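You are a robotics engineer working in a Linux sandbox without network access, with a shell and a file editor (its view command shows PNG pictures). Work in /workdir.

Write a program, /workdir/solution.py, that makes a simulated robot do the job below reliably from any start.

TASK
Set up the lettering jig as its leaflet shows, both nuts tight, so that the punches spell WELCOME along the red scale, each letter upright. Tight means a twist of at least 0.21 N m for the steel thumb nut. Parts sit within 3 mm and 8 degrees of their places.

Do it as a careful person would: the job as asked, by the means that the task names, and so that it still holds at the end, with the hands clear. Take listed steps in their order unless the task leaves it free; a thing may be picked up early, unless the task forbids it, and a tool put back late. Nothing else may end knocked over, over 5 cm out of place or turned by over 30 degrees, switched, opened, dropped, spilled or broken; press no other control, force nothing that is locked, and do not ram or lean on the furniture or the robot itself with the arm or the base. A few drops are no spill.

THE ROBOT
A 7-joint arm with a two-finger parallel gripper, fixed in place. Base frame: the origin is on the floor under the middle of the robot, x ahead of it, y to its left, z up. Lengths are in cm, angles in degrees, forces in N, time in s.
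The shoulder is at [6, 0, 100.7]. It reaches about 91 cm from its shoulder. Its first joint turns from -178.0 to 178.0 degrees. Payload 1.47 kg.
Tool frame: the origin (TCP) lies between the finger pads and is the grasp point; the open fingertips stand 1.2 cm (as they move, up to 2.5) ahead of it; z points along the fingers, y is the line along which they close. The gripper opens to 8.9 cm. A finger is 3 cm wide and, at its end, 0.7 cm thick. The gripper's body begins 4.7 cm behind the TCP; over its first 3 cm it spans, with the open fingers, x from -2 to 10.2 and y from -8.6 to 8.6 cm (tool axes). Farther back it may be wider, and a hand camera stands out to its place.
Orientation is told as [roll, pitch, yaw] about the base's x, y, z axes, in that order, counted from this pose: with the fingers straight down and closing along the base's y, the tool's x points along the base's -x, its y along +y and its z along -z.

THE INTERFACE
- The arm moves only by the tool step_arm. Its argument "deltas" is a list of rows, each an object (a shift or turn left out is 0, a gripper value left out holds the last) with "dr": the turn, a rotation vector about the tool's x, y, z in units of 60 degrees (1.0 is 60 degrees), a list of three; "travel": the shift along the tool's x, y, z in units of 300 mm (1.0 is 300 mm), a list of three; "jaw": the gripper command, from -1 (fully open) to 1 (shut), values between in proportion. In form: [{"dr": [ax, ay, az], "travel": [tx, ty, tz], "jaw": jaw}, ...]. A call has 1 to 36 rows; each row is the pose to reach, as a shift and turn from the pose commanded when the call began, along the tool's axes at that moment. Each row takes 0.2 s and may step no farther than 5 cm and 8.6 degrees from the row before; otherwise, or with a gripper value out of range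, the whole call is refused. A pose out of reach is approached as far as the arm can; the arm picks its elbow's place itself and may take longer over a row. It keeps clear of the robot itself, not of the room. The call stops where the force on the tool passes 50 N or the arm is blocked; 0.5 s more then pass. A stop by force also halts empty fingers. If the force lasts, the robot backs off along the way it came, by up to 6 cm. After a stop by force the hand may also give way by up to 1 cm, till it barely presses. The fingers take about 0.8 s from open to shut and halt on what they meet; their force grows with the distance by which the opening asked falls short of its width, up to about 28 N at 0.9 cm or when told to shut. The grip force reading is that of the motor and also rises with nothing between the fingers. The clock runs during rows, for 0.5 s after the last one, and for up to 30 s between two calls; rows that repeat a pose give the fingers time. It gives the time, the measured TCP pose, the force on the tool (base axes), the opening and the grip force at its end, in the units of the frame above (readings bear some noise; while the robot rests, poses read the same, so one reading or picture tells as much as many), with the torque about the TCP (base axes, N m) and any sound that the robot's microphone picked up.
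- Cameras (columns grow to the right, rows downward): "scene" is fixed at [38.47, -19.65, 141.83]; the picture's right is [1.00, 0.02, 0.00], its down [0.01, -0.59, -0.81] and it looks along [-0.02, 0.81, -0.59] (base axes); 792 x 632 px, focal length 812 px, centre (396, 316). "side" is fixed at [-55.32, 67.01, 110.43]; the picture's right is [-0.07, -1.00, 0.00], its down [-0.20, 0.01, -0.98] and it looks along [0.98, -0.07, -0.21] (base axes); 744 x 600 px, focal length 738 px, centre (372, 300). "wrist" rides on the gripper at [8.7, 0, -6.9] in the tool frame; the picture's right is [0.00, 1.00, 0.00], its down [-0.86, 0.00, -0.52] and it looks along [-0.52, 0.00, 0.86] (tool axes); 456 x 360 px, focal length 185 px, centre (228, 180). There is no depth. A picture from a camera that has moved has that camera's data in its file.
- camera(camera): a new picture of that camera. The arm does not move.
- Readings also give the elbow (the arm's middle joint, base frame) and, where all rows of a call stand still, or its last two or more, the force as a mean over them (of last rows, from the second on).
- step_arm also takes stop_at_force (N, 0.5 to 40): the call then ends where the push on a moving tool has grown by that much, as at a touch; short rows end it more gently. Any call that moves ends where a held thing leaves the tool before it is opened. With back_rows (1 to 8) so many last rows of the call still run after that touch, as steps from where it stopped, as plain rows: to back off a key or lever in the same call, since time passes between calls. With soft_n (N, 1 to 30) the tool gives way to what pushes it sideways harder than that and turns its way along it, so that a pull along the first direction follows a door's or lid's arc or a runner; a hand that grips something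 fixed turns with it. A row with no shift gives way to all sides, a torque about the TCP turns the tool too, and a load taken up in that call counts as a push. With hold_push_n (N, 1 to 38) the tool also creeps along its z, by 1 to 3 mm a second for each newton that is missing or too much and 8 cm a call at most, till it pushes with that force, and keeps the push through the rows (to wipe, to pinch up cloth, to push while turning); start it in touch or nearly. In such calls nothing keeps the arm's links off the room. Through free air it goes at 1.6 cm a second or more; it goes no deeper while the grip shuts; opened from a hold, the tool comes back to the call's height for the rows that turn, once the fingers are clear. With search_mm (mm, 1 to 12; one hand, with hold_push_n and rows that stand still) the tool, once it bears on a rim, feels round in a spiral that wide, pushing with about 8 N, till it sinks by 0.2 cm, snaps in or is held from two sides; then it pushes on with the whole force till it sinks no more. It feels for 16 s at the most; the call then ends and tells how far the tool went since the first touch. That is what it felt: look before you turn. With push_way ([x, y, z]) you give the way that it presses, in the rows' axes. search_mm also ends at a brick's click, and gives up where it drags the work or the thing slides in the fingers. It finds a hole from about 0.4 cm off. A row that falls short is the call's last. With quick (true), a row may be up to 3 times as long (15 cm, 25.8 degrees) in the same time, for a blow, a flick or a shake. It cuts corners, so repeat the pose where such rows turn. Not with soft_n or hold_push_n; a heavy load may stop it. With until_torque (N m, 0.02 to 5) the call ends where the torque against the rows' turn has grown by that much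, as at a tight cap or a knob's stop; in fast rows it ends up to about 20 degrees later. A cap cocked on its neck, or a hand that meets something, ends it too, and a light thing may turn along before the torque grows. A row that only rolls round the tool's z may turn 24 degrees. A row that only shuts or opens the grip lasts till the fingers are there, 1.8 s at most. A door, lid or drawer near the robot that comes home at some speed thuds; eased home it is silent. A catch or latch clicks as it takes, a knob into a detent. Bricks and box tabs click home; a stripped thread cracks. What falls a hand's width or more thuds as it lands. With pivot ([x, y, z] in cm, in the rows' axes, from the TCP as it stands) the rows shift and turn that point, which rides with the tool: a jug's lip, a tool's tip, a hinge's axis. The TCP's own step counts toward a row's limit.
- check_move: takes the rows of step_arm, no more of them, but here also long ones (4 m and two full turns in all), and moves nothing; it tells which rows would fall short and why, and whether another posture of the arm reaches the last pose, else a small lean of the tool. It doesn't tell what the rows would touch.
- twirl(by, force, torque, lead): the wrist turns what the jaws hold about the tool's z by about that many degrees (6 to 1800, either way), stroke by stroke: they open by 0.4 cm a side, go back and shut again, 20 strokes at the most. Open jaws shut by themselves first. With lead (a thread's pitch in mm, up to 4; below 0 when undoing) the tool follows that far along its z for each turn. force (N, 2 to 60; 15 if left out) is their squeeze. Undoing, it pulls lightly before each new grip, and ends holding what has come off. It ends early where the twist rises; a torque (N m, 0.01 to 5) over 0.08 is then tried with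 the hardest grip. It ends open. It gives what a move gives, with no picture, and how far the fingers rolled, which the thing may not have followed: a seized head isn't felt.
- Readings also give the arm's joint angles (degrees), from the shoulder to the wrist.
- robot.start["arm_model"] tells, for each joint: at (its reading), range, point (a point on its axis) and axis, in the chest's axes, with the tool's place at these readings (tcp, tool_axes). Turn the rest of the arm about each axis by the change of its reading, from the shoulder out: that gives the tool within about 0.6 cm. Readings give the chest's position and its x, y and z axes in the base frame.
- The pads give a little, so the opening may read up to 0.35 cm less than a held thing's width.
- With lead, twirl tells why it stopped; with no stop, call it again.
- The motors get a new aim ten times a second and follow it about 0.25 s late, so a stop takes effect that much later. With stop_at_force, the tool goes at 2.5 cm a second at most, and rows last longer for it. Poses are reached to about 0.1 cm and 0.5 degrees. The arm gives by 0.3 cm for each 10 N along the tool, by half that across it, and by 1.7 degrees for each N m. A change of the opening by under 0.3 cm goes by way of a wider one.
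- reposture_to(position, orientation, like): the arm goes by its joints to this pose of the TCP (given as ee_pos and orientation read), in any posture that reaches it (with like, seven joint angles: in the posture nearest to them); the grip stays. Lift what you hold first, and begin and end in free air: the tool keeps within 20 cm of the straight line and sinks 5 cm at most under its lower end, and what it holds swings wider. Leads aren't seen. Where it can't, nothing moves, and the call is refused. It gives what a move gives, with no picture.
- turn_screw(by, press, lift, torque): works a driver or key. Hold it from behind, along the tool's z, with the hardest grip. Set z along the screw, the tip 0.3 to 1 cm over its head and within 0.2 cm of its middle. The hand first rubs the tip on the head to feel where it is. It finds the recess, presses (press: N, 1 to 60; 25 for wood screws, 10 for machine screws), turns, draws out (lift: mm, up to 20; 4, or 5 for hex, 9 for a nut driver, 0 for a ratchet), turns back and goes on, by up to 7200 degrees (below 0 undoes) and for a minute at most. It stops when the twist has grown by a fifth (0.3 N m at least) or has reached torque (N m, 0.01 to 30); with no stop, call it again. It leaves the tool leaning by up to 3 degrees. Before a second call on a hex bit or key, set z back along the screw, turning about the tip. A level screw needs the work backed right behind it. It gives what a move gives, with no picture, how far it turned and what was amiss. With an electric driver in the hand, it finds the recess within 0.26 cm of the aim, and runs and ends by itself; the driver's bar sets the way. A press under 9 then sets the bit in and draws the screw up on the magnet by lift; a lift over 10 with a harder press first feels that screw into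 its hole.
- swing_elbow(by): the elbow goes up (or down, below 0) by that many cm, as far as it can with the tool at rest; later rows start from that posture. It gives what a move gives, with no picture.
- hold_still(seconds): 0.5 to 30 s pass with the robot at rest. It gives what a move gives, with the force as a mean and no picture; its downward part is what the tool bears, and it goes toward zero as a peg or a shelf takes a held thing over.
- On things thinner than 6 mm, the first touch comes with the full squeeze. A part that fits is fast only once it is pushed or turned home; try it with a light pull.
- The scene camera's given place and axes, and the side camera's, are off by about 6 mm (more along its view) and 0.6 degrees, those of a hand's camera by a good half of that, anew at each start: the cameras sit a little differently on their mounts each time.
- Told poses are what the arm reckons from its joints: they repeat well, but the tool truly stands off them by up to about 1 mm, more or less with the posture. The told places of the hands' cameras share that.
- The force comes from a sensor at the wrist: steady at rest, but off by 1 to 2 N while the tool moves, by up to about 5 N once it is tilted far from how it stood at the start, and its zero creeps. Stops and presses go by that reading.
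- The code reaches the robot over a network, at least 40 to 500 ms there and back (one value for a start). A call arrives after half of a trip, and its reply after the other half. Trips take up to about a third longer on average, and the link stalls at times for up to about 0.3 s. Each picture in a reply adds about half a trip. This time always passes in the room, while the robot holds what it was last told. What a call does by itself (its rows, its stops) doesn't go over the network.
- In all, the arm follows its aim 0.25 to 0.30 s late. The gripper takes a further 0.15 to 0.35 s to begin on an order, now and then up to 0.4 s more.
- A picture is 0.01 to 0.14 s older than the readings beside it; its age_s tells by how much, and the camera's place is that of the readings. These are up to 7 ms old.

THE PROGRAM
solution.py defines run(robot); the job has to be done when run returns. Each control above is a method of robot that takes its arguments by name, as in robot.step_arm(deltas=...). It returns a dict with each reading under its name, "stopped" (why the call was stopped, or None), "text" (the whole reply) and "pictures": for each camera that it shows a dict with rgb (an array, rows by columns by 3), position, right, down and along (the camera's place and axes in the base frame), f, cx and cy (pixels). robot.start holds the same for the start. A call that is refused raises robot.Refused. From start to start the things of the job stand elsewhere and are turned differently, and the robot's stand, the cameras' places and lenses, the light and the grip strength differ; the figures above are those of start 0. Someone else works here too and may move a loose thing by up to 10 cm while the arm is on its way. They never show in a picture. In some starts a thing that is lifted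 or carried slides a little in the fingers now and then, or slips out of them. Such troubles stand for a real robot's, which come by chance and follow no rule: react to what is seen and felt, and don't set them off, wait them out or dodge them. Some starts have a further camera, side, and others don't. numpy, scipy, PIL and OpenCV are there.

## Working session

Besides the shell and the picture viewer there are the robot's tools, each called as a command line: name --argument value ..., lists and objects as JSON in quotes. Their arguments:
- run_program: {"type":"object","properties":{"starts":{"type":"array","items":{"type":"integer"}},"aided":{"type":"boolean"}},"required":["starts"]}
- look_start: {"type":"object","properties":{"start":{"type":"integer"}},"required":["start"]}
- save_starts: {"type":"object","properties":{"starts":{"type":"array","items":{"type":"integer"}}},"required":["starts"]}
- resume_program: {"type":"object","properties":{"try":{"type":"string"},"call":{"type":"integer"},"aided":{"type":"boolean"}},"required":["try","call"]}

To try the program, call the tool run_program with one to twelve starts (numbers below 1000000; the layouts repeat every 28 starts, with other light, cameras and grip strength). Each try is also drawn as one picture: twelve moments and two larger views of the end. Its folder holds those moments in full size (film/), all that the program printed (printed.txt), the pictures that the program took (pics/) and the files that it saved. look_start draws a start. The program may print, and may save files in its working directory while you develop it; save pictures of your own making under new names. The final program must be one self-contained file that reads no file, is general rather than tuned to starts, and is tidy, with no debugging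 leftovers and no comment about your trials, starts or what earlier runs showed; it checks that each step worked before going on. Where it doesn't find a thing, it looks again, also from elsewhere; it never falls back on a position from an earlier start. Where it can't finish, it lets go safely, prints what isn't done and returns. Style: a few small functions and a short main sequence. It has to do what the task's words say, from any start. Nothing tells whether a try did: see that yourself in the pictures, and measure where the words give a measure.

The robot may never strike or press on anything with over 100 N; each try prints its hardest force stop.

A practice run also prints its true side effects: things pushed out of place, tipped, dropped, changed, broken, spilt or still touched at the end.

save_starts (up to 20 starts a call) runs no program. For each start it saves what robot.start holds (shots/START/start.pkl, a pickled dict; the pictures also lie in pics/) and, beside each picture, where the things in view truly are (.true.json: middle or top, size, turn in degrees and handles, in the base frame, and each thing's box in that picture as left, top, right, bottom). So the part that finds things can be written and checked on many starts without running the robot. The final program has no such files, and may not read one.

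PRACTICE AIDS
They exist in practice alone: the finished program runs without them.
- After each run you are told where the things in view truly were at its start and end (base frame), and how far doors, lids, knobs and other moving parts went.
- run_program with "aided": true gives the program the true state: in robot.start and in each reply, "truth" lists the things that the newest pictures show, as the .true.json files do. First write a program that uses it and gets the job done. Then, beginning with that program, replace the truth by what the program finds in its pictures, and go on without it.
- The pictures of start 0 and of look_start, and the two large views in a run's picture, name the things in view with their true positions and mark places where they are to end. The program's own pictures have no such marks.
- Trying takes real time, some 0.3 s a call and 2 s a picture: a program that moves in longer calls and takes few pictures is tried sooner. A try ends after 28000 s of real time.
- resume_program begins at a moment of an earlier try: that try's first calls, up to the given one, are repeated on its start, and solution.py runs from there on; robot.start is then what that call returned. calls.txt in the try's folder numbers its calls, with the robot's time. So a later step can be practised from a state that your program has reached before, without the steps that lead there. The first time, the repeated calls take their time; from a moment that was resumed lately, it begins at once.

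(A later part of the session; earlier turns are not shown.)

View /workdir/pics/a.png

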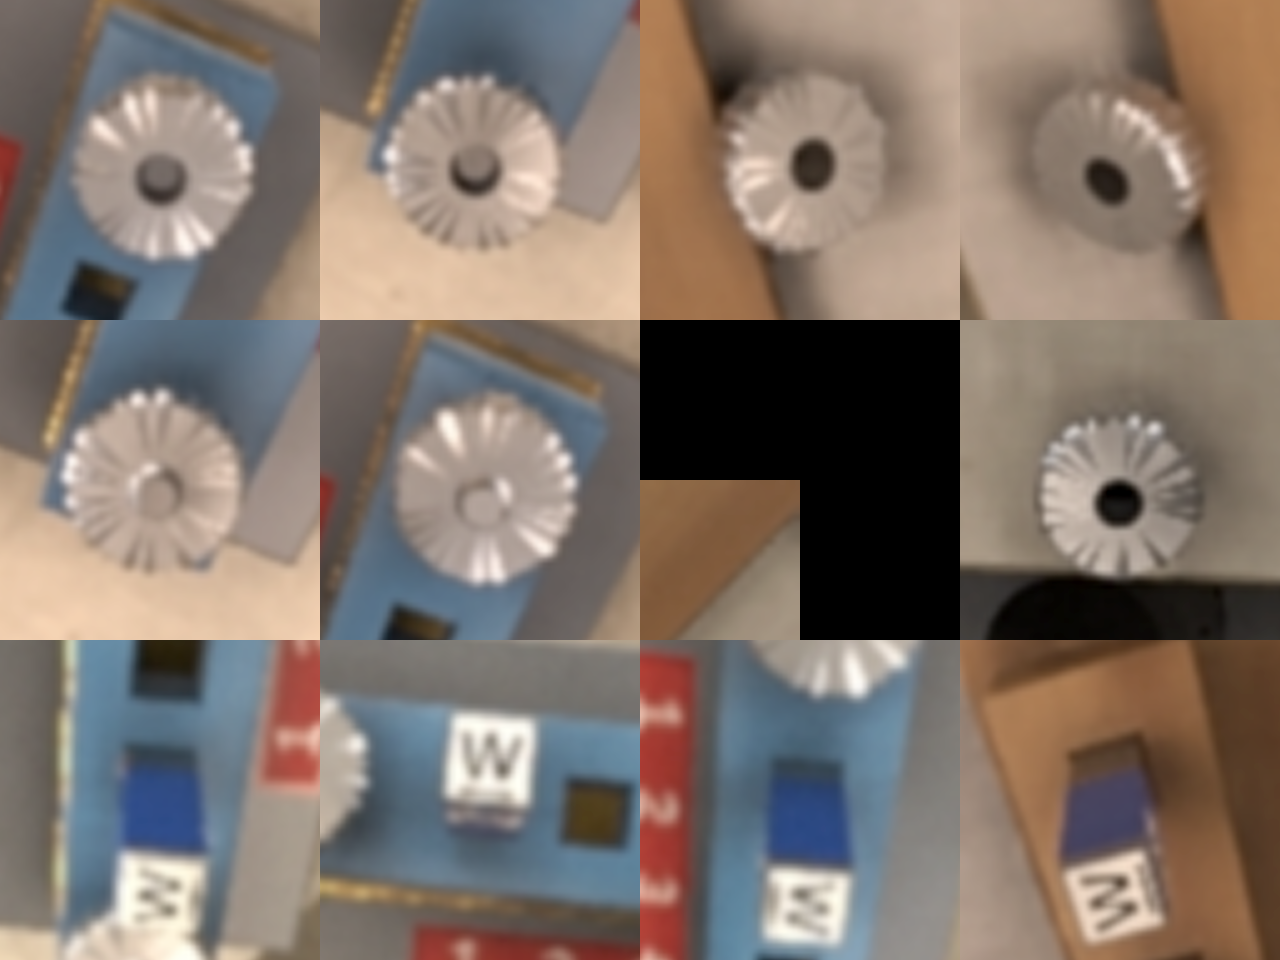

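```bash
cd /workdir && wc -l src/*.py && cat src/1_geometry.py src/2_arm.py
```

```text
  347 src/1_geometry.py
   73 src/2_arm.py
  125 src/3_fit.py
  120 src/4_find.py
  119 src/5_plan.py
  225 src/6_place.py
  242 src/7_job.py
 1251 total
"""Sets up the lettering jig: plate, spacers, guide bar, thumb nuts, then the punches of WELCOME.

Lengths are in cm, angles in degrees, forces in N. A pose is a 4 x 4 matrix in the base frame.
Every part is found by fitting its edges to pictures of the wrist camera, is measured again in
the fingers, and is set down under force watch.
"""
import collections
import functools
import itertools

import cv2
import numpy as np
from scipy.spatial.transform import Rotation

inv, norm = np.linalg.inv, np.linalg.norm
UP = np.array([0.0, 0.0, 1.0])


class Trouble(Exception):
    """A step did not work out."""


# ---------------------------------------------------------------- poses

def make_pose(axes=np.eye(3), place=(0, 0, 0)):
    pose = np.eye(4)
    pose[:3, :3], pose[:3, 3] = axes, place
    return pose


def shift(x=0.0, y=0.0, z=0.0):
    return make_pose(place=(x, y, z))


def turn(x=0.0, y=0.0, z=0.0):
    """The turn by a rotation vector."""
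    return make_pose(Rotation.from_rotvec([x, y, z], degrees=True).as_matrix())


def turn_of(pose):
    return Rotation.from_matrix(pose[:3, :3]).as_rotvec(degrees=True)


def mapped(pose, points):
    return np.asarray(points) @ pose[:3, :3].T + pose[:3, 3]


def wrapped(angle):
    return (angle + 180) % 360 - 180


def bearing(vector):
    return np.degrees(np.arctan2(vector[1], vector[0]))


def heading(pose):
    return bearing(pose[:3, 0])


def tilt(pose):
    return np.degrees(np.arccos(np.clip(pose[2, 2], -1, 1)))


def level_pose(place, yaw):
    return shift(*place) @ turn(z=yaw)


def blend(start, end, share):
    """The pose that lies this share of the way from start to end."""
    step = inv(start) @ end
    return start @ shift(*share * step[:3, 3]) @ turn(*share * turn_of(step))


# ---------------------------------------------------------------- shapes
# An edge sample is a point, its tangent and the normals of its two faces, scaled by their widths.
# A solid is a middle, three half sizes and a flag that makes it a cylinder about z.

def line(start, end, face_a, face_b, spacing=0.6):
    start, end = np.array(start, float), np.array(end, float)
    length = norm(end - start)
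    shares = np.linspace(0, 1, max(2, round(length / spacing)) + 2)[1:-1]
    return [[*(start + s * (end - start)), *(end - start) / length, *face_a, *face_b] for s in shares]


def rectangle(x, y, z, half_x, half_y, face=UP, side=0.0):
    """The outline of a level face, with side faces of that height, or of a marking on it."""
    edges = []
    for sign in (-1, 1):
        faces = [(0, sign * side, 0), (sign * side, 0, 0)] if side else [9 * face] * 2
        edges += line((x - half_x, y + sign * half_y, z), (x + half_x, y + sign * half_y, z), 9 * face, faces[0])
        edges += line((x + sign * half_x, y - half_y, z), (x + sign * half_x, y + half_y, z), 9 * face, faces[1])
    return edges


def circle(x, y, z, radius, face=UP, side=0.0, count=16):
    edges = []
    for angle in np.linspace(0, 2 * np.pi, count, endpoint=False):
        out = np.array([np.cos(angle), np.sin(angle), 0])
        edges.append([*(radius * out + (x, y, z)), *np.cross(UP, out), *9 * face, *(side * out if side else 9 * face)])
    return edges


def block(x, y, z, half_x, half_y, half_z):
    return (rectangle(x, y, z + half_z, half_x, half_y, UP, 2 * half_z)
            + rectangle(x, y, z - half_z, half_x, half_y, -UP, 2 * half_z))


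def ring(radius, bore, half_z, side):
    """The rims of a ring; with next to no side, only those count that make its outline."""
    return [edge for s in (-1, 1) for edge in circle(0, 0, s * half_z, radius, s * UP, side, 28)
            + circle(0, 0, s * half_z, bore, s * UP, count=20)]


def surface(solids):
    """Points on the faces of the solids."""
    points = []
    for *middle, half_x, half_y, half_z, is_round in solids:
        half = np.array([half_x, half_y, half_z])
        axes = [np.linspace(-h, h, int(2 * h / max(0.6, half.min() / 2)) + 2) for h in half]
        grid = np.stack(np.meshgrid(*axes), axis=-1).reshape(-1, 3)
        grid = grid[(np.abs(grid) == half).any(1)]
        if is_round:
            grid[:, :2] /= np.maximum(norm(grid[:, :2], axis=1, keepdims=True) / half_x, 1)
        points.append(grid + middle)
    return np.vstack(points)


def coloured(hue, strength, tolerance=14):
    """A cue: how much each pixel of a view has this hue."""
    return lambda view: (np.exp(-(wrapped(view.hue - hue) / tolerance) ** 2)
                         * np.minimum(view.strength / strength, 1) ** 2)


def blackness(view):
    return np.clip(4 - 5 * view.brightness, 0, 1) * np.exp(-(view.strength / 0.12) ** 2)


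def bores(view):
    """A cue: small dark spots on grey ground."""
    disc = cv2.getStructuringElement(cv2.MORPH_ELLIPSE, (17, 17))
    ground = cv2.morphologyEx(view.brightness, cv2.MORPH_CLOSE, disc)
    colour = cv2.morphologyEx(view.strength, cv2.MORPH_OPEN, disc)
    return np.clip(3.5 * (1 - view.brightness / ground), 0, 1) * np.exp(-(colour / 0.09) ** 2)


class Shape:
    """A kind of thing. Its mark is a patch (middle and half sizes) that stands out in its cue, at one of the
    heights over the bench; its stances are the ways in which it may lie, its turns those that leave it alike."""

    def __init__(self, name, solids, edges=(), cue=None, mark=None, heights=(), stances=(), letter=None):
        self.name, self.cue, self.mark, self.heights, self.stances = name, cue, mark, heights, stances
        self.solids = np.array([[*solid, 0][:7] for solid in solids], float)
        self.edges, self.points = np.array(edges, float), surface(self.solids)
        self.half, self.round, self.letter = self.solids[0, 3:6], bool(self.solids[0, 6]), letter
        self.turns = [np.eye(4)] if letter else [turn(x=flip) @ turn(z=spin) for flip in (0, 180)
                                                 for spin in range(0, 360, 15 if self.round else 180)]

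    def edges_from(self, eye):
        """The edge samples, with the outline that a round part shows to this eye."""
        if not self.round:
            return self.edges
        toward = eye * (1, 1, 0) / (norm(eye[:2]) + 1e-9)
        outline = [self.edges]
        for sign in (-1, 1) if norm(eye[:2]) > 0.3 * norm(eye) else ():
            out = self.half[0] * (sign * np.cross(UP, toward) + toward * self.half[0] / norm(eye[:2]))
            outline.append(line(out - self.half[2] * UP, out + self.half[2] * UP, 9 * toward, 9 * toward, 0.3))
        return np.vstack(outline)


class Body:
    """A thing in the room; its origin is the middle of its first solid."""

    def __init__(self, shape, pose):
        self.shape, self.pose = shape, pose

    @property
    def place(self):
        return self.pose[:3, 3]


def punch_shape(letter, hue, strength):
    edges = block(0, 0, 0, 0.6, 0.6, 3.6)
    for side in range(4):
        x, y = mapped(turn(z=90 * side), 0.6 * np.eye(3)[:2])
        edges += line(x + y - 3.6 * UP, x + y + 3.6 * UP, 2 * x, 2 * y, 0.35)
        edges += line(x - y + 0.4 * UP, x + y + 0.4 * UP, 9 * x, 9 * x, 0.2)
    return Shape(f"punch {letter}", [(0, 0, 0, 0.6, 0.6, 3.6)], edges, coloured(hue, strength),
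                 (0, 0, 1.9, 1.4, 0.5), (0.7, 1.6, 2.6, 5.5, 6.3),
                 [turn(y=90), turn(y=-90), turn(z=0), turn(z=30), turn(z=60)], letter)


STUDS = (-9.4, 9.4)
SLOTS = 2.0 * np.arange(-3, 4)
RACK_SLOTS = 4.4 * np.arange(-4, 5)
RACK_LINE = 7.0
EITHER_WAY = [turn(z=0), turn(z=180)]
ANY_TILT = ([turn(z=0)] + [turn(z=way + lean) @ turn(x=lean) for way in range(0, 360, 60) for lean in (20, 45)]
            + [turn(z=way) @ turn(x=90) for way in range(0, 180, 45)])

ANVIL = Shape("anvil", [(0, 0, 0, 11.3, 3.95, 0.9)] + [(x, 0, 3.35, 0.4, 0.4, 2.45, 1) for x in STUDS],
              block(0, 0, 0, 11.29, 3.94, 0.9) + rectangle(0, -3.12, 0.9, 7.22, 0.79),
              coloured(6, 0.3, 20), (0, -3.12, 0.9, 7.2, 0.75), range(-6, 11, 2), EITHER_WAY)
BOARD = Shape("punch board",
              [(0, 0, 0, 21, 9.5, 0.4), (0, RACK_LINE, 1.5, 19.5, 1.8, 1.1)]
              + [(x, -3.4, 0.9, 0.4, 5.5, 0.5) for x in (-14, -2)]
              + [(x, 0, 0.9, 0.3, 0.3, 0.5, 1) for x in (13.5, 18.5)],
              block(0, 0, 0, 21, 9.5, 0.4) + rectangle(0, RACK_LINE, 2.6, 19.5, 1.8, UP, 2.2),
              coloured(56, 0.2, 25), (0, 0, 0.4, 21, 9.5), (0.8,), EITHER_WAY)
PLATE = Shape("door plate", [(0, 0, 0, 10.8, 1.8, 0.15)],
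              block(0, 0, 0, 10.8, 1.8, 0.15) + [e for x in STUDS for e in circle(x, 0, 0.15, 0.46)],
              coloured(76, 0.3), (0, 0, 0.15, 10.8, 1.8), (0.3, 1.2, 2.1, 3.5), [turn(x=x) for x in (0, -15, 15)])
BAR = Shape("guide bar", [(0, 0, 0, 10.8, 1.6, 0.8)],
            block(0, 0, 0, 10.8, 1.6, 0.8) + [e for x in SLOTS for e in rectangle(x, 0, 0.8, 0.63, 0.63)]
            + [e for x in STUDS for e in rectangle(x, 0, 0.8, 0.455, 0.455)],
            coloured(213, 0.15, 25), (0, 0, 0, 10.8, 1.6), (0.8, 1.7, 2.6, 4), [turn(x=x) for x in (0, -20, 20)])
SPACER = Shape("spacer", [(0, 0, 0, 1.1, 1.1, 0.7, 1)], ring(1.1, 0.44, 0.7, 1.4),
               blackness, (0, 0, 0, 1.0, 1.0), (0.8, 1.6, 2.6, 3.7), ANY_TILT)
NUT = Shape("thumb nut", [(0, 0, 0, 1.35, 1.35, 0.6, 1)], ring(1.38, 0.38, 0.62, 0.01),
            bores, (0, 0, 0.6, 0.3, 0.3), (1.2, 1.5, 1.8, 2.1, 2.4, 3.1, 3.5, 4.4, 6.3), ANY_TILT)
PUNCHES = {letter: punch_shape(letter, *band) for letter, band in
           dict(C=(138, 0.3), E=(14, 0.4), L=(80, 0.55), M=(-53, 0.3), O=(58, 0.5), W=(-110, 0.3)).items()}
RINGS = [SPACER, NUT]
SPARE_PUNCH = Shape("spare punch", [(0, 0, 0, 0.6, 0.6, 3.6)])
BENCH = Shape("bench", [(0, 0, -20, 150, 150, 20)])
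LEDGE = Shape("leaflet's foot", [(-0.5, 13.5, 0.4, 21.5, 6.1, 0.5)])
LEAFLET = Shape("leaflet", [(-0.5, 2.5, 15, 22, 3.2, 16)])
LEAFLET_SEAT = shift(0, 9.5, 0) @ turn(x=-26.8)

# The parts in the leaflet's order, at their seats in the anvil's frame; the nuts start at the top of the thread.
STACK = [Body(PLATE, shift(z=1.05)), *(Body(SPACER, shift(u, 0, 1.9)) for u in STUDS), Body(BAR, shift(z=3.4))]
NUTS = [Body(NUT, shift(u, 0, 5.6)) for u in STUDS]
WORD = [Body(PUNCHES[letter], shift(u, 0, 4.8)) for letter, u in zip("WELCOME", SLOTS)]
NUT_HOME = 4.8


def crossing(points, way, pose, solids, margin=0.0):
    """Where lines through the points enter and leave the solids, taken as boxes; in multiples of their way."""
    start = mapped(inv(pose), points).T[:, None] - solids.T[:3, :, None]
    way = np.atleast_2d(way @ pose[:3, :3]).T[:, None] + 1e-9
    middle, spread = -start / way, (solids.T[3:6, :, None] + margin) / np.abs(way)
    return (middle - spread).max(0), (middle + spread).min(0)


def hidden(points, eye, pose, solids, margin=0.0):
    """Which points lie behind one of the solids."""
    enter, leave = crossing(points, eye - points, pose, solids, margin)
    return ((enter < leave) & (enter < 1) & (leave > 0.25 / norm(eye - points, axis=1))).any(0)


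def apart(shape, pose, other):
    """How far the points of a shape lie on average from where they would in the other pose."""
    return norm(mapped(pose, shape.points) - mapped(other, shape.points), axis=1).mean()


def inside(point, body, margin):
    enter, leave = crossing(point[None], UP, body.pose, body.shape.solids, margin)
    return ((enter < 0) & (leave > 0)).any()


def sinkage(points, bodies, margin=0.0, way=UP):
    """How far each point has to go that way to be beyond all the bodies, grown by the margin."""
    depths = np.full(len(points), -99.0)
    for body in bodies:
        enter, leave = crossing(points, way, body.pose, body.shape.solids, margin)
        depths = np.maximum(depths, np.where(enter < leave, leave, -99).max(0))
    return depths


# ---------------------------------------------------------------- the robot's build

SHOULDER = np.array([6.0, 0.0, 100.7])
FINGERS_DOWN = turn(y=180)
WIDEST = 8.88
LENS = shift(8.685, 0, -6.97) @ turn(y=-31.15) @ turn(z=90)


def tip_length(gap):
    """How far the fingertips stand ahead of the tool point."""
    return np.interp(gap, [0, 1.1, 2.2, 3.3, 4.4, 6.7, WIDEST], [2.45, 2.52, 2.53, 2.5, 2.4, 1.98, 1.24])


def hand_solids(gap):
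    """Boxes round the fingers, their links, the gripper's body and the camera, in the tool frame."""
    tip = tip_length(gap)
    solids = [(0, 0, -6.5, 2.1, 3.8, 1.8, 0), (-1.5, 0, -16, 6, 5.3, 8, 0), (9, 0, -8.6, 1.9, 1.9, 2.3, 0)]
    for half_x, inner, outer, start, end in ((1.53, 0, 0.7, 0, 5.5), (1.0, 0.7, 1.35, 0.85, 5.5),
                                             (1.9, 0.25, 2.6, 3.7, 7), (1.9, 1, 4.15, 5, 10)):
        solids += [(0, side * (gap + inner + outer) / 2, tip - (start + end) / 2,
                    half_x, (outer - inner) / 2, (end - start) / 2, 0) for side in (-1, 1)]
    return np.array(solids)


@functools.cache
def hand_points(gap):
    return surface(hand_solids(gap))


def spare_reach(tool):
    """By how much the arm could stretch further in this tool pose."""
    axis = tool[:3, 2]
    way = SHOULDER - tool[:3, 3] + 24.7 * axis
    along = way @ axis
    return 64.85 - np.hypot(along, norm(way - along * axis) - 7.6)


def radius(place):
    return norm((place - SHOULDER)[:2])


def wrist_turn(tool):
    """How far the camera's side of the hand is turned from pointing away from the robot."""
    return wrapped(hand_heading(tool) - bearing(tool[:3, 3] - SHOULDER))


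def hand_heading(tool):
    return bearing(tool[:3, 1]) + 90


def hand_pose(place, yaw, lean=0.0):
    """Fingers down with the camera toward yaw; a lean swings the fingertips that way."""
    return level_pose(place, yaw) @ turn(x=180) @ turn(y=lean)


def wrist_bend(tool):
    """About the angle between forearm and fingers; where it passes zero, the wrist may flip over."""
    lean = np.degrees(np.arcsin(np.cos(np.radians(bearing(tool[:3, 2]) - bearing(tool[:3, 3] - SHOULDER)))
                                * norm(tool[:2, 2])))
    wrist = tool[:3, 3] - 24.7 * tool[:3, 2] - SHOULDER
    return 55 - 0.95 * spare_reach(tool) - 1.15 * lean + 1.2 * bearing((norm(wrist[:2]), wrist[2]))


def within_reach(tool):
    return 0.8 < spare_reach(tool) < 40 and abs(wrist_turn(tool)) < 150


def tipped(tool, pivot, angle):
    """The tool pose swung about a point, so that the wrist comes nearer to the robot."""
    frame = level_pose(pivot, bearing(pivot - SHOULDER))
    return frame @ turn(y=-angle) @ inv(frame) @ tool


def viewpoint(target, distance, side=0.0, lean=0.0):
    """A tool pose in reach that shows the target clear of the fingers, with the camera turned to a side."""
    sight = mapped(LENS, distance * np.array([0, -0.26, 0.966]))
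    tool = hand_pose(target, bearing(target - SHOULDER) + side, lean) @ shift(*-sight)
    poses = (tipped(tool, target, angle) for angle in sorted(range(-45, 46, 3), key=abs))
    return next((pose for pose in poses if within_reach(pose) and wrist_bend(pose) > 15), tool)


# ---------------------------------------------------------------- the arm

class Arm:
    """Moves the tool to poses and keeps the latest readings."""

    def __init__(self, robot):
        self.robot = robot
        self.offset = np.zeros(3)
        self.lens_error, self.casts = np.eye(4), []
        self.read(robot.start)

    def read(self, reply, aim=None):
        """Takes in a reply; aim is the pose that the call has left commanded, where that is known."""
        axes = Rotation.from_euler("xyz", reply["orientation"], degrees=True).as_matrix()
        self.tool = make_pose(axes, reply["ee_pos"] + self.offset) @ FINGERS_DOWN
        self.gap, self.joints = reply["finger_gap"], reply["joint angles"]
        self.force, self.torque = np.array(reply["ft_force"]), np.array(reply["torque"])
        self.stopped, self.text = reply["stopped"], reply["text"]
        if aim is not None and (norm((aim - self.tool)[:3, 3]) > 0.9 or norm(turn_of(inv(aim) @ self.tool)) > 4):
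            self.stopped = self.stopped or "it fell short of its aim"
        self.aim = self.tool if aim is None or self.stopped else blend(aim, self.tool, 0.4)
        if "left the tool" in (self.stopped or ""):
            raise Trouble("the part slipped out of the fingers")

    def look(self):
        """A picture of the wrist camera, whose told place also sharpens the tool's reading."""
        view = View(self.robot.camera(camera="wrist")["pictures"]["wrist"], self)
        self.offset += 0.3 * (view.tool[:3, 3] - self.tool[:3, 3])
        self.tool = view.tool
        return view

    def follow(self, poses, gap=None, **options):
        """Runs through the poses, a row each."""
        for first in range(0, len(poses), 36):
            steps = [inv(self.aim) @ pose for pose in poses[first:first + 36]]
            rows = [{"travel": (step[:3, 3] / 30).tolist(), "dr": (turn_of(step) / 60).tolist()} for step in steps]
            if gap is not None:
                rows[0]["jaw"] = float(np.clip(1 - 2 * gap / WIDEST, -1, 1))
            self.read(self.robot.step_arm(deltas=rows, **options), self.aim @ steps[-1])
            if self.stopped:
                return False
        return True

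    def move(self, *targets, pace=4.0, gap=None, **options):
        """Goes straight from target to target; tells whether it got through without a stop."""
        poses = [self.aim]
        for target in targets:
            step = inv(poses[-1]) @ target
            count = int(max(norm(step[:3, 3]) / pace, norm(turn_of(step)) / 7.5)) + 1
            poses += [blend(poses[-1], target, k / count) for k in range(1, count + 1)]
        return self.follow(poses[1:], gap, **options)

    def feel(self, *targets, force, pace=0.25):
        """Goes along the targets till it meets this force; tells whether it met any."""
        return not self.move(*targets, pace=pace, stop_at_force=force)

    def set_gap(self, gap):
        self.follow([self.aim] * 2, gap)

    def search(self, millimetres):
        """Presses down lightly and feels round for a hole."""
        self.read(self.robot.step_arm(deltas=[{}] * 3, hold_push_n=6, search_mm=millimetres,
                                      push_way=(-UP @ self.aim[:3, :3]).tolist()))

    def repose(self, tool):
        """Goes to a pose in free air with the elbow up and the wrist well inside its range."""
        way = tool[:3, 3] - SHOULDER
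        like = [bearing(way), 25, 0, 85, 0, 70, -wrist_turn(tool)]
        angles = Rotation.from_matrix((tool @ inv(FINGERS_DOWN))[:3, :3]).as_euler("xyz", degrees=True)
        self.read(self.robot.reposture_to(position=(tool[:3, 3] - self.offset).tolist(),
                                          orientation=angles.tolist(), like=[float(a) for a in like]))
```

```bash
cd /workdir && cat src/3_fit.py src/4_find.py
```

```text
# ---------------------------------------------------------------- fitting shapes to pictures

LEVEL = (1, 1, 0.02, 0.02, 0.02, 5)
UPRIGHT = (1, 1, 1, 0.02, 0.02, 5)
LOOSE = (1, 1, 1, 20, 20, 20)
NEARLY_FIXED = (0.1, 0.1, 0.1, 1, 1, 1)
WARM_GREY = (0.03, 0.06)


class View:
    """A picture of the wrist camera with the pose that it was taken from."""

    def __init__(self, picture, arm):
        self.told = make_pose(np.column_stack([picture[k] for k in ("right", "down", "along")]), picture["position"])
        self.told[:3, :3] = Rotation.from_matrix(self.told[:3, :3]).as_matrix()
        self.tool, self.hand, self.arm = self.told @ inv(LENS), hand_solids(arm.gap)[[0, *range(3, 11)]], arm
        self.focal, self.centre = picture["f"], np.array([picture["cx"], picture["cy"]]) - 0.5
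        self.image = cv2.GaussianBlur(np.sqrt(picture["rgb"].astype(np.float32) * 255), (0, 0), 0.6)
        chroma = -np.diff(np.log(self.image + 1))
        arm.casts.append(np.median(chroma, axis=(0, 1)))
        chroma += WARM_GREY - np.median(arm.casts, axis=0)
        self.hue, self.strength = bearing(chroma.transpose(2, 0, 1)), norm(chroma, axis=2)
        self.brightness = self.image.mean(2) / np.percentile(self.image.mean(2), 80)
        self.cue = functools.cache(lambda shape: shape.cue(self).astype(np.float32))

    @property
    def camera(self):
        return self.told @ self.arm.lens_error

    def pixels(self, points):
        local = mapped(inv(self.camera), points)
        return self.focal * local[..., :2] / np.maximum(local[..., 2:], 0.1) + self.centre

    def colours(self, pixels):
        return cv2.remap(self.image, pixels.astype(np.float32), None, cv2.INTER_CUBIC)

    def cue_at(self, shape, grid):
        return cv2.remap(self.cue(shape), self.pixels(grid).astype(np.float32), None, cv2.INTER_LINEAR)

    def shows(self, points, others=()):
        """Which points lie in the picture and behind neither the hand nor one of the bodies."""
        eye = self.camera[:3, 3]
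        seen = (np.abs(self.pixels(points) - self.centre) < self.centre - 4).all(1)
        seen &= ~hidden(points, eye, self.tool, self.hand, 0.06)
        for body in others:
            seen &= ~hidden(points, eye, body.pose, body.shape.solids)
        return seen


def visible_edges(view, body, others):
    """The points and tangents, in the body's frame, of the edges that the view shows clearly."""
    eye = mapped(inv(body.pose), view.camera[:3, 3])
    edges = body.shape.edges_from(eye)
    rays = eye - edges[:, :3]
    widths = np.einsum("nfi,ni->nf", edges[:, 6:].reshape(-1, 2, 3), rays) * view.focal / (rays ** 2).sum(1)[:, None]
    edges = edges[(widths.max(1) > 0) & ((widths.min(1) <= 0) | (widths.min(1) > 3))]
    edges = edges[view.shows(mapped(body.pose, edges[:, :3]), [b for b in others if b is not body])]
    return edges[:, :3], edges[:, 3:6]


def match_edges(view, pose, points, tangents, radius):
    """For each edge sample: the picture's normal, where along it the nearest edge lies, and its strength."""
    at = view.pixels(mapped(pose, points))
    along = view.pixels(mapped(pose, points + 0.01 * tangents)) - at
    along /= norm(along, axis=1, keepdims=True) + 1e-9
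    across = along[:, ::-1] * (-1, 1)
    steps = np.arange(-radius - 1, radius + 1.01, 0.5)
    strips = [view.colours((at + k * along)[:, None] + steps[:, None] * across[:, None]) for k in (-1, 0, 1)]
    profile = sum(strips) / 3
    slope = norm(profile[:, 2:] - profile[:, :-2], axis=2) - 0.5 * norm(strips[2] - strips[0], axis=2)[:, 1:-1]
    left, middle, right = slope[:, :-2], slope[:, 1:-1], slope[:, 2:]
    peaks = np.maximum(middle, 0) * (middle > left) * (middle >= right)
    best = np.arange(len(at)), np.argmax(peaks * np.exp(-(steps[2:-2] / radius) ** 2), axis=1)
    fine = 0.25 * (left - right)[best] / np.minimum((left - 2 * middle + right)[best], -1e-6)
    return across, (across * at).sum(1) + steps[2:-2][best[1]] + np.clip(fine, -0.25, 0.25), peaks[best]


def edge_misfit(view, pose, points, across, found):
    """The misfit in pixels, and its slopes by a shift and turn of the body and of the camera."""
    relative = inv(view.camera) @ pose
    local = mapped(relative, points)
    flat = local[:, :2] / local[:, 2:]
    pull = view.focal / local[:, 2:] * np.column_stack([across, -(across * flat).sum(1)])
    on_body = pull @ relative[:3, :3]
    misfit = (across * (view.focal * flat + view.centre)).sum(1) - found
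    return (misfit, np.hstack([on_body, np.radians(np.cross(points, on_body))]),
            -np.hstack([pull, np.radians(np.cross(local, pull))]))


def fit(bodies, views, freedom, others=(), radii=(7, 5, 3, 2), lens=None):
    """Moves the bodies, and with lens also the camera's mount, till their edges lie on those in the views.

    freedom and lens tell how far each shift and turn is expected to be off. The result is, for each body,
    the share of its visible edges that the pictures confirm.
    """
    arm = views[0].arm
    starts = [body.pose for body in bodies] + [arm.lens_error]
    spread = np.concatenate([np.broadcast_to(freedom, (len(bodies), 6)).ravel(), lens or np.full(6, 1e-6)])
    change = np.zeros((len(starts), 6))
    for radius in radii:
        matches = []
        for (k, body), view in itertools.product(enumerate(bodies), views):
            points, tangents = visible_edges(view, body, others)
            if len(points):
                matches.append((k, view, points, *match_edges(view, body.pose, points, tangents, radius)))
        for _ in range(3):
            normal, gradient = np.diag(spread ** -2.0), change.ravel() / spread ** 2
            confirmed = np.zeros((len(bodies), 2))
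            for k, view, points, across, found, strength in matches:
                misfit, by_body, by_lens = edge_misfit(view, bodies[k].pose, points, across, found)
                slopes = np.zeros((len(points), len(spread)))
                slopes[:, 6 * k:6 * k + 6], slopes[:, -6:] = by_body, by_lens
                weight = np.clip(strength / 20 - 0.15, 0, 1) / (1 + (4 * misfit / radius) ** 2)
                normal += slopes.T @ (weight[:, None] * slopes)
                gradient += slopes.T @ (weight * misfit)
                confirmed[k] += (np.clip(strength / 6 - 0.4, 0, 1) * (np.abs(misfit) < 0.9)).sum(), len(points)
            change -= np.linalg.solve(normal, gradient).reshape(-1, 6)
            poses = [start @ shift(*c[:3]) @ turn(*c[3:]) for start, c in zip(starts, change)]
            for body, pose in zip(bodies, poses):
                body.pose = pose
            if lens:
                arm.lens_error = poses[-1]
    return confirmed[:, 0] / np.maximum(confirmed[:, 1], 25 * min(len(views), 3))


# ---------------------------------------------------------------- finding things

def level_grid(half_x, half_y, step):
    xs, ys = (step * np.arange(-round(h / step), round(h / step) + 1) for h in (half_x, half_y))
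    return np.stack([*np.meshgrid(xs, ys), np.zeros((len(ys), len(xs)))], axis=-1)


def stencil(half_x, half_y, yaw, step):
    """A filter that weighs a turned patch against the rim round it."""
    rim = np.clip(0.4 * half_y, 0.7, 2)
    reach = np.hypot(half_x, half_y) + rim
    outside = (np.abs(mapped(turn(z=-yaw), level_grid(reach, reach, step))[..., :2]) - (half_x, half_y)).max(2)
    patch, border = outside <= 0, (outside > 0.3 * rim) & (outside <= rim)
    return patch / patch.sum() - border / border.sum()


def mean_cue(shape, views, grid, others):
    """What the views that show a grid of points say of the shape's cue there."""
    total, weights, coarse = 0, 0.3, grid[2::5, 2::5]
    nearest = min(view.camera[2, 3] for view in views) - grid[0, 0, 2]
    for view in views:
        weight = np.minimum(1, 1.3 * nearest / norm(coarse - view.camera[:3, 3], axis=2)) ** 3
        weight *= view.shows(coarse.reshape(-1, 3), others).reshape(weight.shape)
        weight = cv2.resize(weight, grid.shape[1::-1])
        total, weights = total + weight * view.cue_at(shape, grid), weights + weight
    return total / weights


def proposals(shape, views, area, others, count):
    """The likeliest level poses of the shape's mark; the area is a pose on the bench and two half sizes."""
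    frame, *half = area
    step = np.clip(shape.mark[4] / 3, 0.15, 0.6)
    peaks = []
    for height in shape.heights:
        grid = mapped(frame @ shift(z=height), level_grid(*half, step))
        plan = mean_cue(shape, views, grid, others)
        for yaw in [0] if shape.round else range(0, 180, 5 if shape.mark[3] > 3 else 20):
            response = cv2.filter2D(plan, -1, stencil(*shape.mark[3:], yaw, step))
            best = (response > max(0.08, 0.2 * response.max())) & (response == cv2.dilate(response, np.ones((9, 9))))
            peaks += [(score, yaw, place) for score, place in zip(response[best], grid[best])]
    poses = []
    for _, yaw, place in sorted(peaks, key=lambda peak: -peak[0]):
        if len(poses) < count and all(norm(place - pose[:3, 3]) > 2 for pose in poses):
            poses.append(level_pose(place, heading(frame) + yaw))
    return poses


def tint(body, views, others):
    """How well the body's mark shows its cue."""
    x, y, z, half_x, half_y = body.shape.mark
    patch = level_grid(1, 1, 0.25) * 0.6 * (half_x, half_y, 0)
    if body.shape.half[2] > body.shape.half[0]:
        patch = patch[..., ::-1] * (1, 1, 0.7) - 0.9 * UP
    patch = mapped(body.pose @ shift(x, y, z), patch)
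    others = [other for other in others if other is not body]
    values = np.concatenate([view.cue_at(body.shape, patch).ravel()[view.shows(patch.reshape(-1, 3), others)]
                             for view in views])
    return values.sum() / max(len(values), 40)


def rating(body, views, freedom, others, radii=(5, 3, 2)):
    """Fits the body, and tells how well the views bear out its edges and its colour."""
    return fit([body], views, freedom, others, radii)[0] * min(1, 2 * tint(body, views, others))


def could_rest(body, others):
    """Whether the body neither sinks into the others nor floats over them."""
    depths = sinkage(mapped(body.pose, body.shape.points), others)
    return not others or (np.percentile(depths, 90) < 0.35 and depths.max() > -1.4)


def best_of(bodies, views, freedom, others):
    """Of several guesses at one thing, the rating and the body that the views bear out best."""
    place = bodies[0].place
    views = sorted(views, key=lambda view: norm(view.camera[:3, 3] - place) + 99 * (not view.shows(place[None])[0]))[:4]
    near = [other for other in others if inside(place, other, 3 + 2 * bodies[0].shape.half.max())]
    bodies = sorted(bodies, key=lambda body: -rating(body, views, freedom, near, (6,)))[:4]
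    return max(((rating(body, views, freedom, near) * could_rest(body, near), body) for body in bodies),
               key=lambda pair: pair[0])


def find(shapes, views, area, others=(), freedom=LOOSE, count=3):
    """The things of these shapes in the area that aren't among the others: ratings and bodies, the best first."""
    rated = [best_of([Body(shape, mark @ stance @ inv(shift(*marked.mark[:3])))
                      for shape in shapes for stance in shape.stances], views, freedom, others)
             for marked in shapes for mark in proposals(marked, views, area, others, count)]
    found = []
    for score, body in sorted(rated, key=lambda pair: -pair[0]):
        if score > 0.3 and not any(inside(body.place, other, 1) for _, other in found):
            found.append((score, body))
    return found


def read_letter(punch, views):
    """How well the punch's head shows its letter, underlined and upright, for each quarter turn of its frame."""
    glyph = np.zeros((200, 200), np.uint8)
    cv2.putText(glyph, punch.shape.letter, (30, 160), cv2.FONT_HERSHEY_SIMPLEX, 5, 255, 18)
    x, y, width, height = cv2.boundingRect(glyph)
    half = min(round(9 * width / height), 11)
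    sample = np.ones((27, 25), np.float32)
    sample[3:21, 12 - half:13 + half] -= cv2.resize(glyph[y:y + height, x:x + width], (2 * half + 1, 18),
                                                    interpolation=cv2.INTER_AREA) / 255
    sample[24:26, 4:21] = 0
    sample = cv2.GaussianBlur(sample, (0, 0), 1.3)
    scores = np.zeros(4)
    for quarter, view in itertools.product(range(4), views):
        head = mapped(punch.pose @ turn(z=90 * quarter) @ shift(z=3.6), level_grid(0.62, 0.64, 0.04)[::-1])
        scores[quarter] += cv2.matchTemplate(view.colours(view.pixels(head)).mean(2), sample, cv2.TM_CCOEFF_NORMED).max()
    return scores / len(views)


def upright_letter(punch, views, others):
    """The punch's pose turned so that its letter stands along y, if a view shows its head."""
    head = mapped(punch.pose, [(0, 0, 3.6)])
    facing = [view for view in views if view.shows(head, others)[0]
              and (view.camera[:3, 3] - head[0]) @ punch.pose[:3, 2] > 0.5 * norm(view.camera[:3, 3] - head[0])]
    scores = read_letter(punch, facing) + (0.02, 0, 0, 0) if facing else [1]
    return punch.pose @ turn(z=90 * np.argmax(scores))
```

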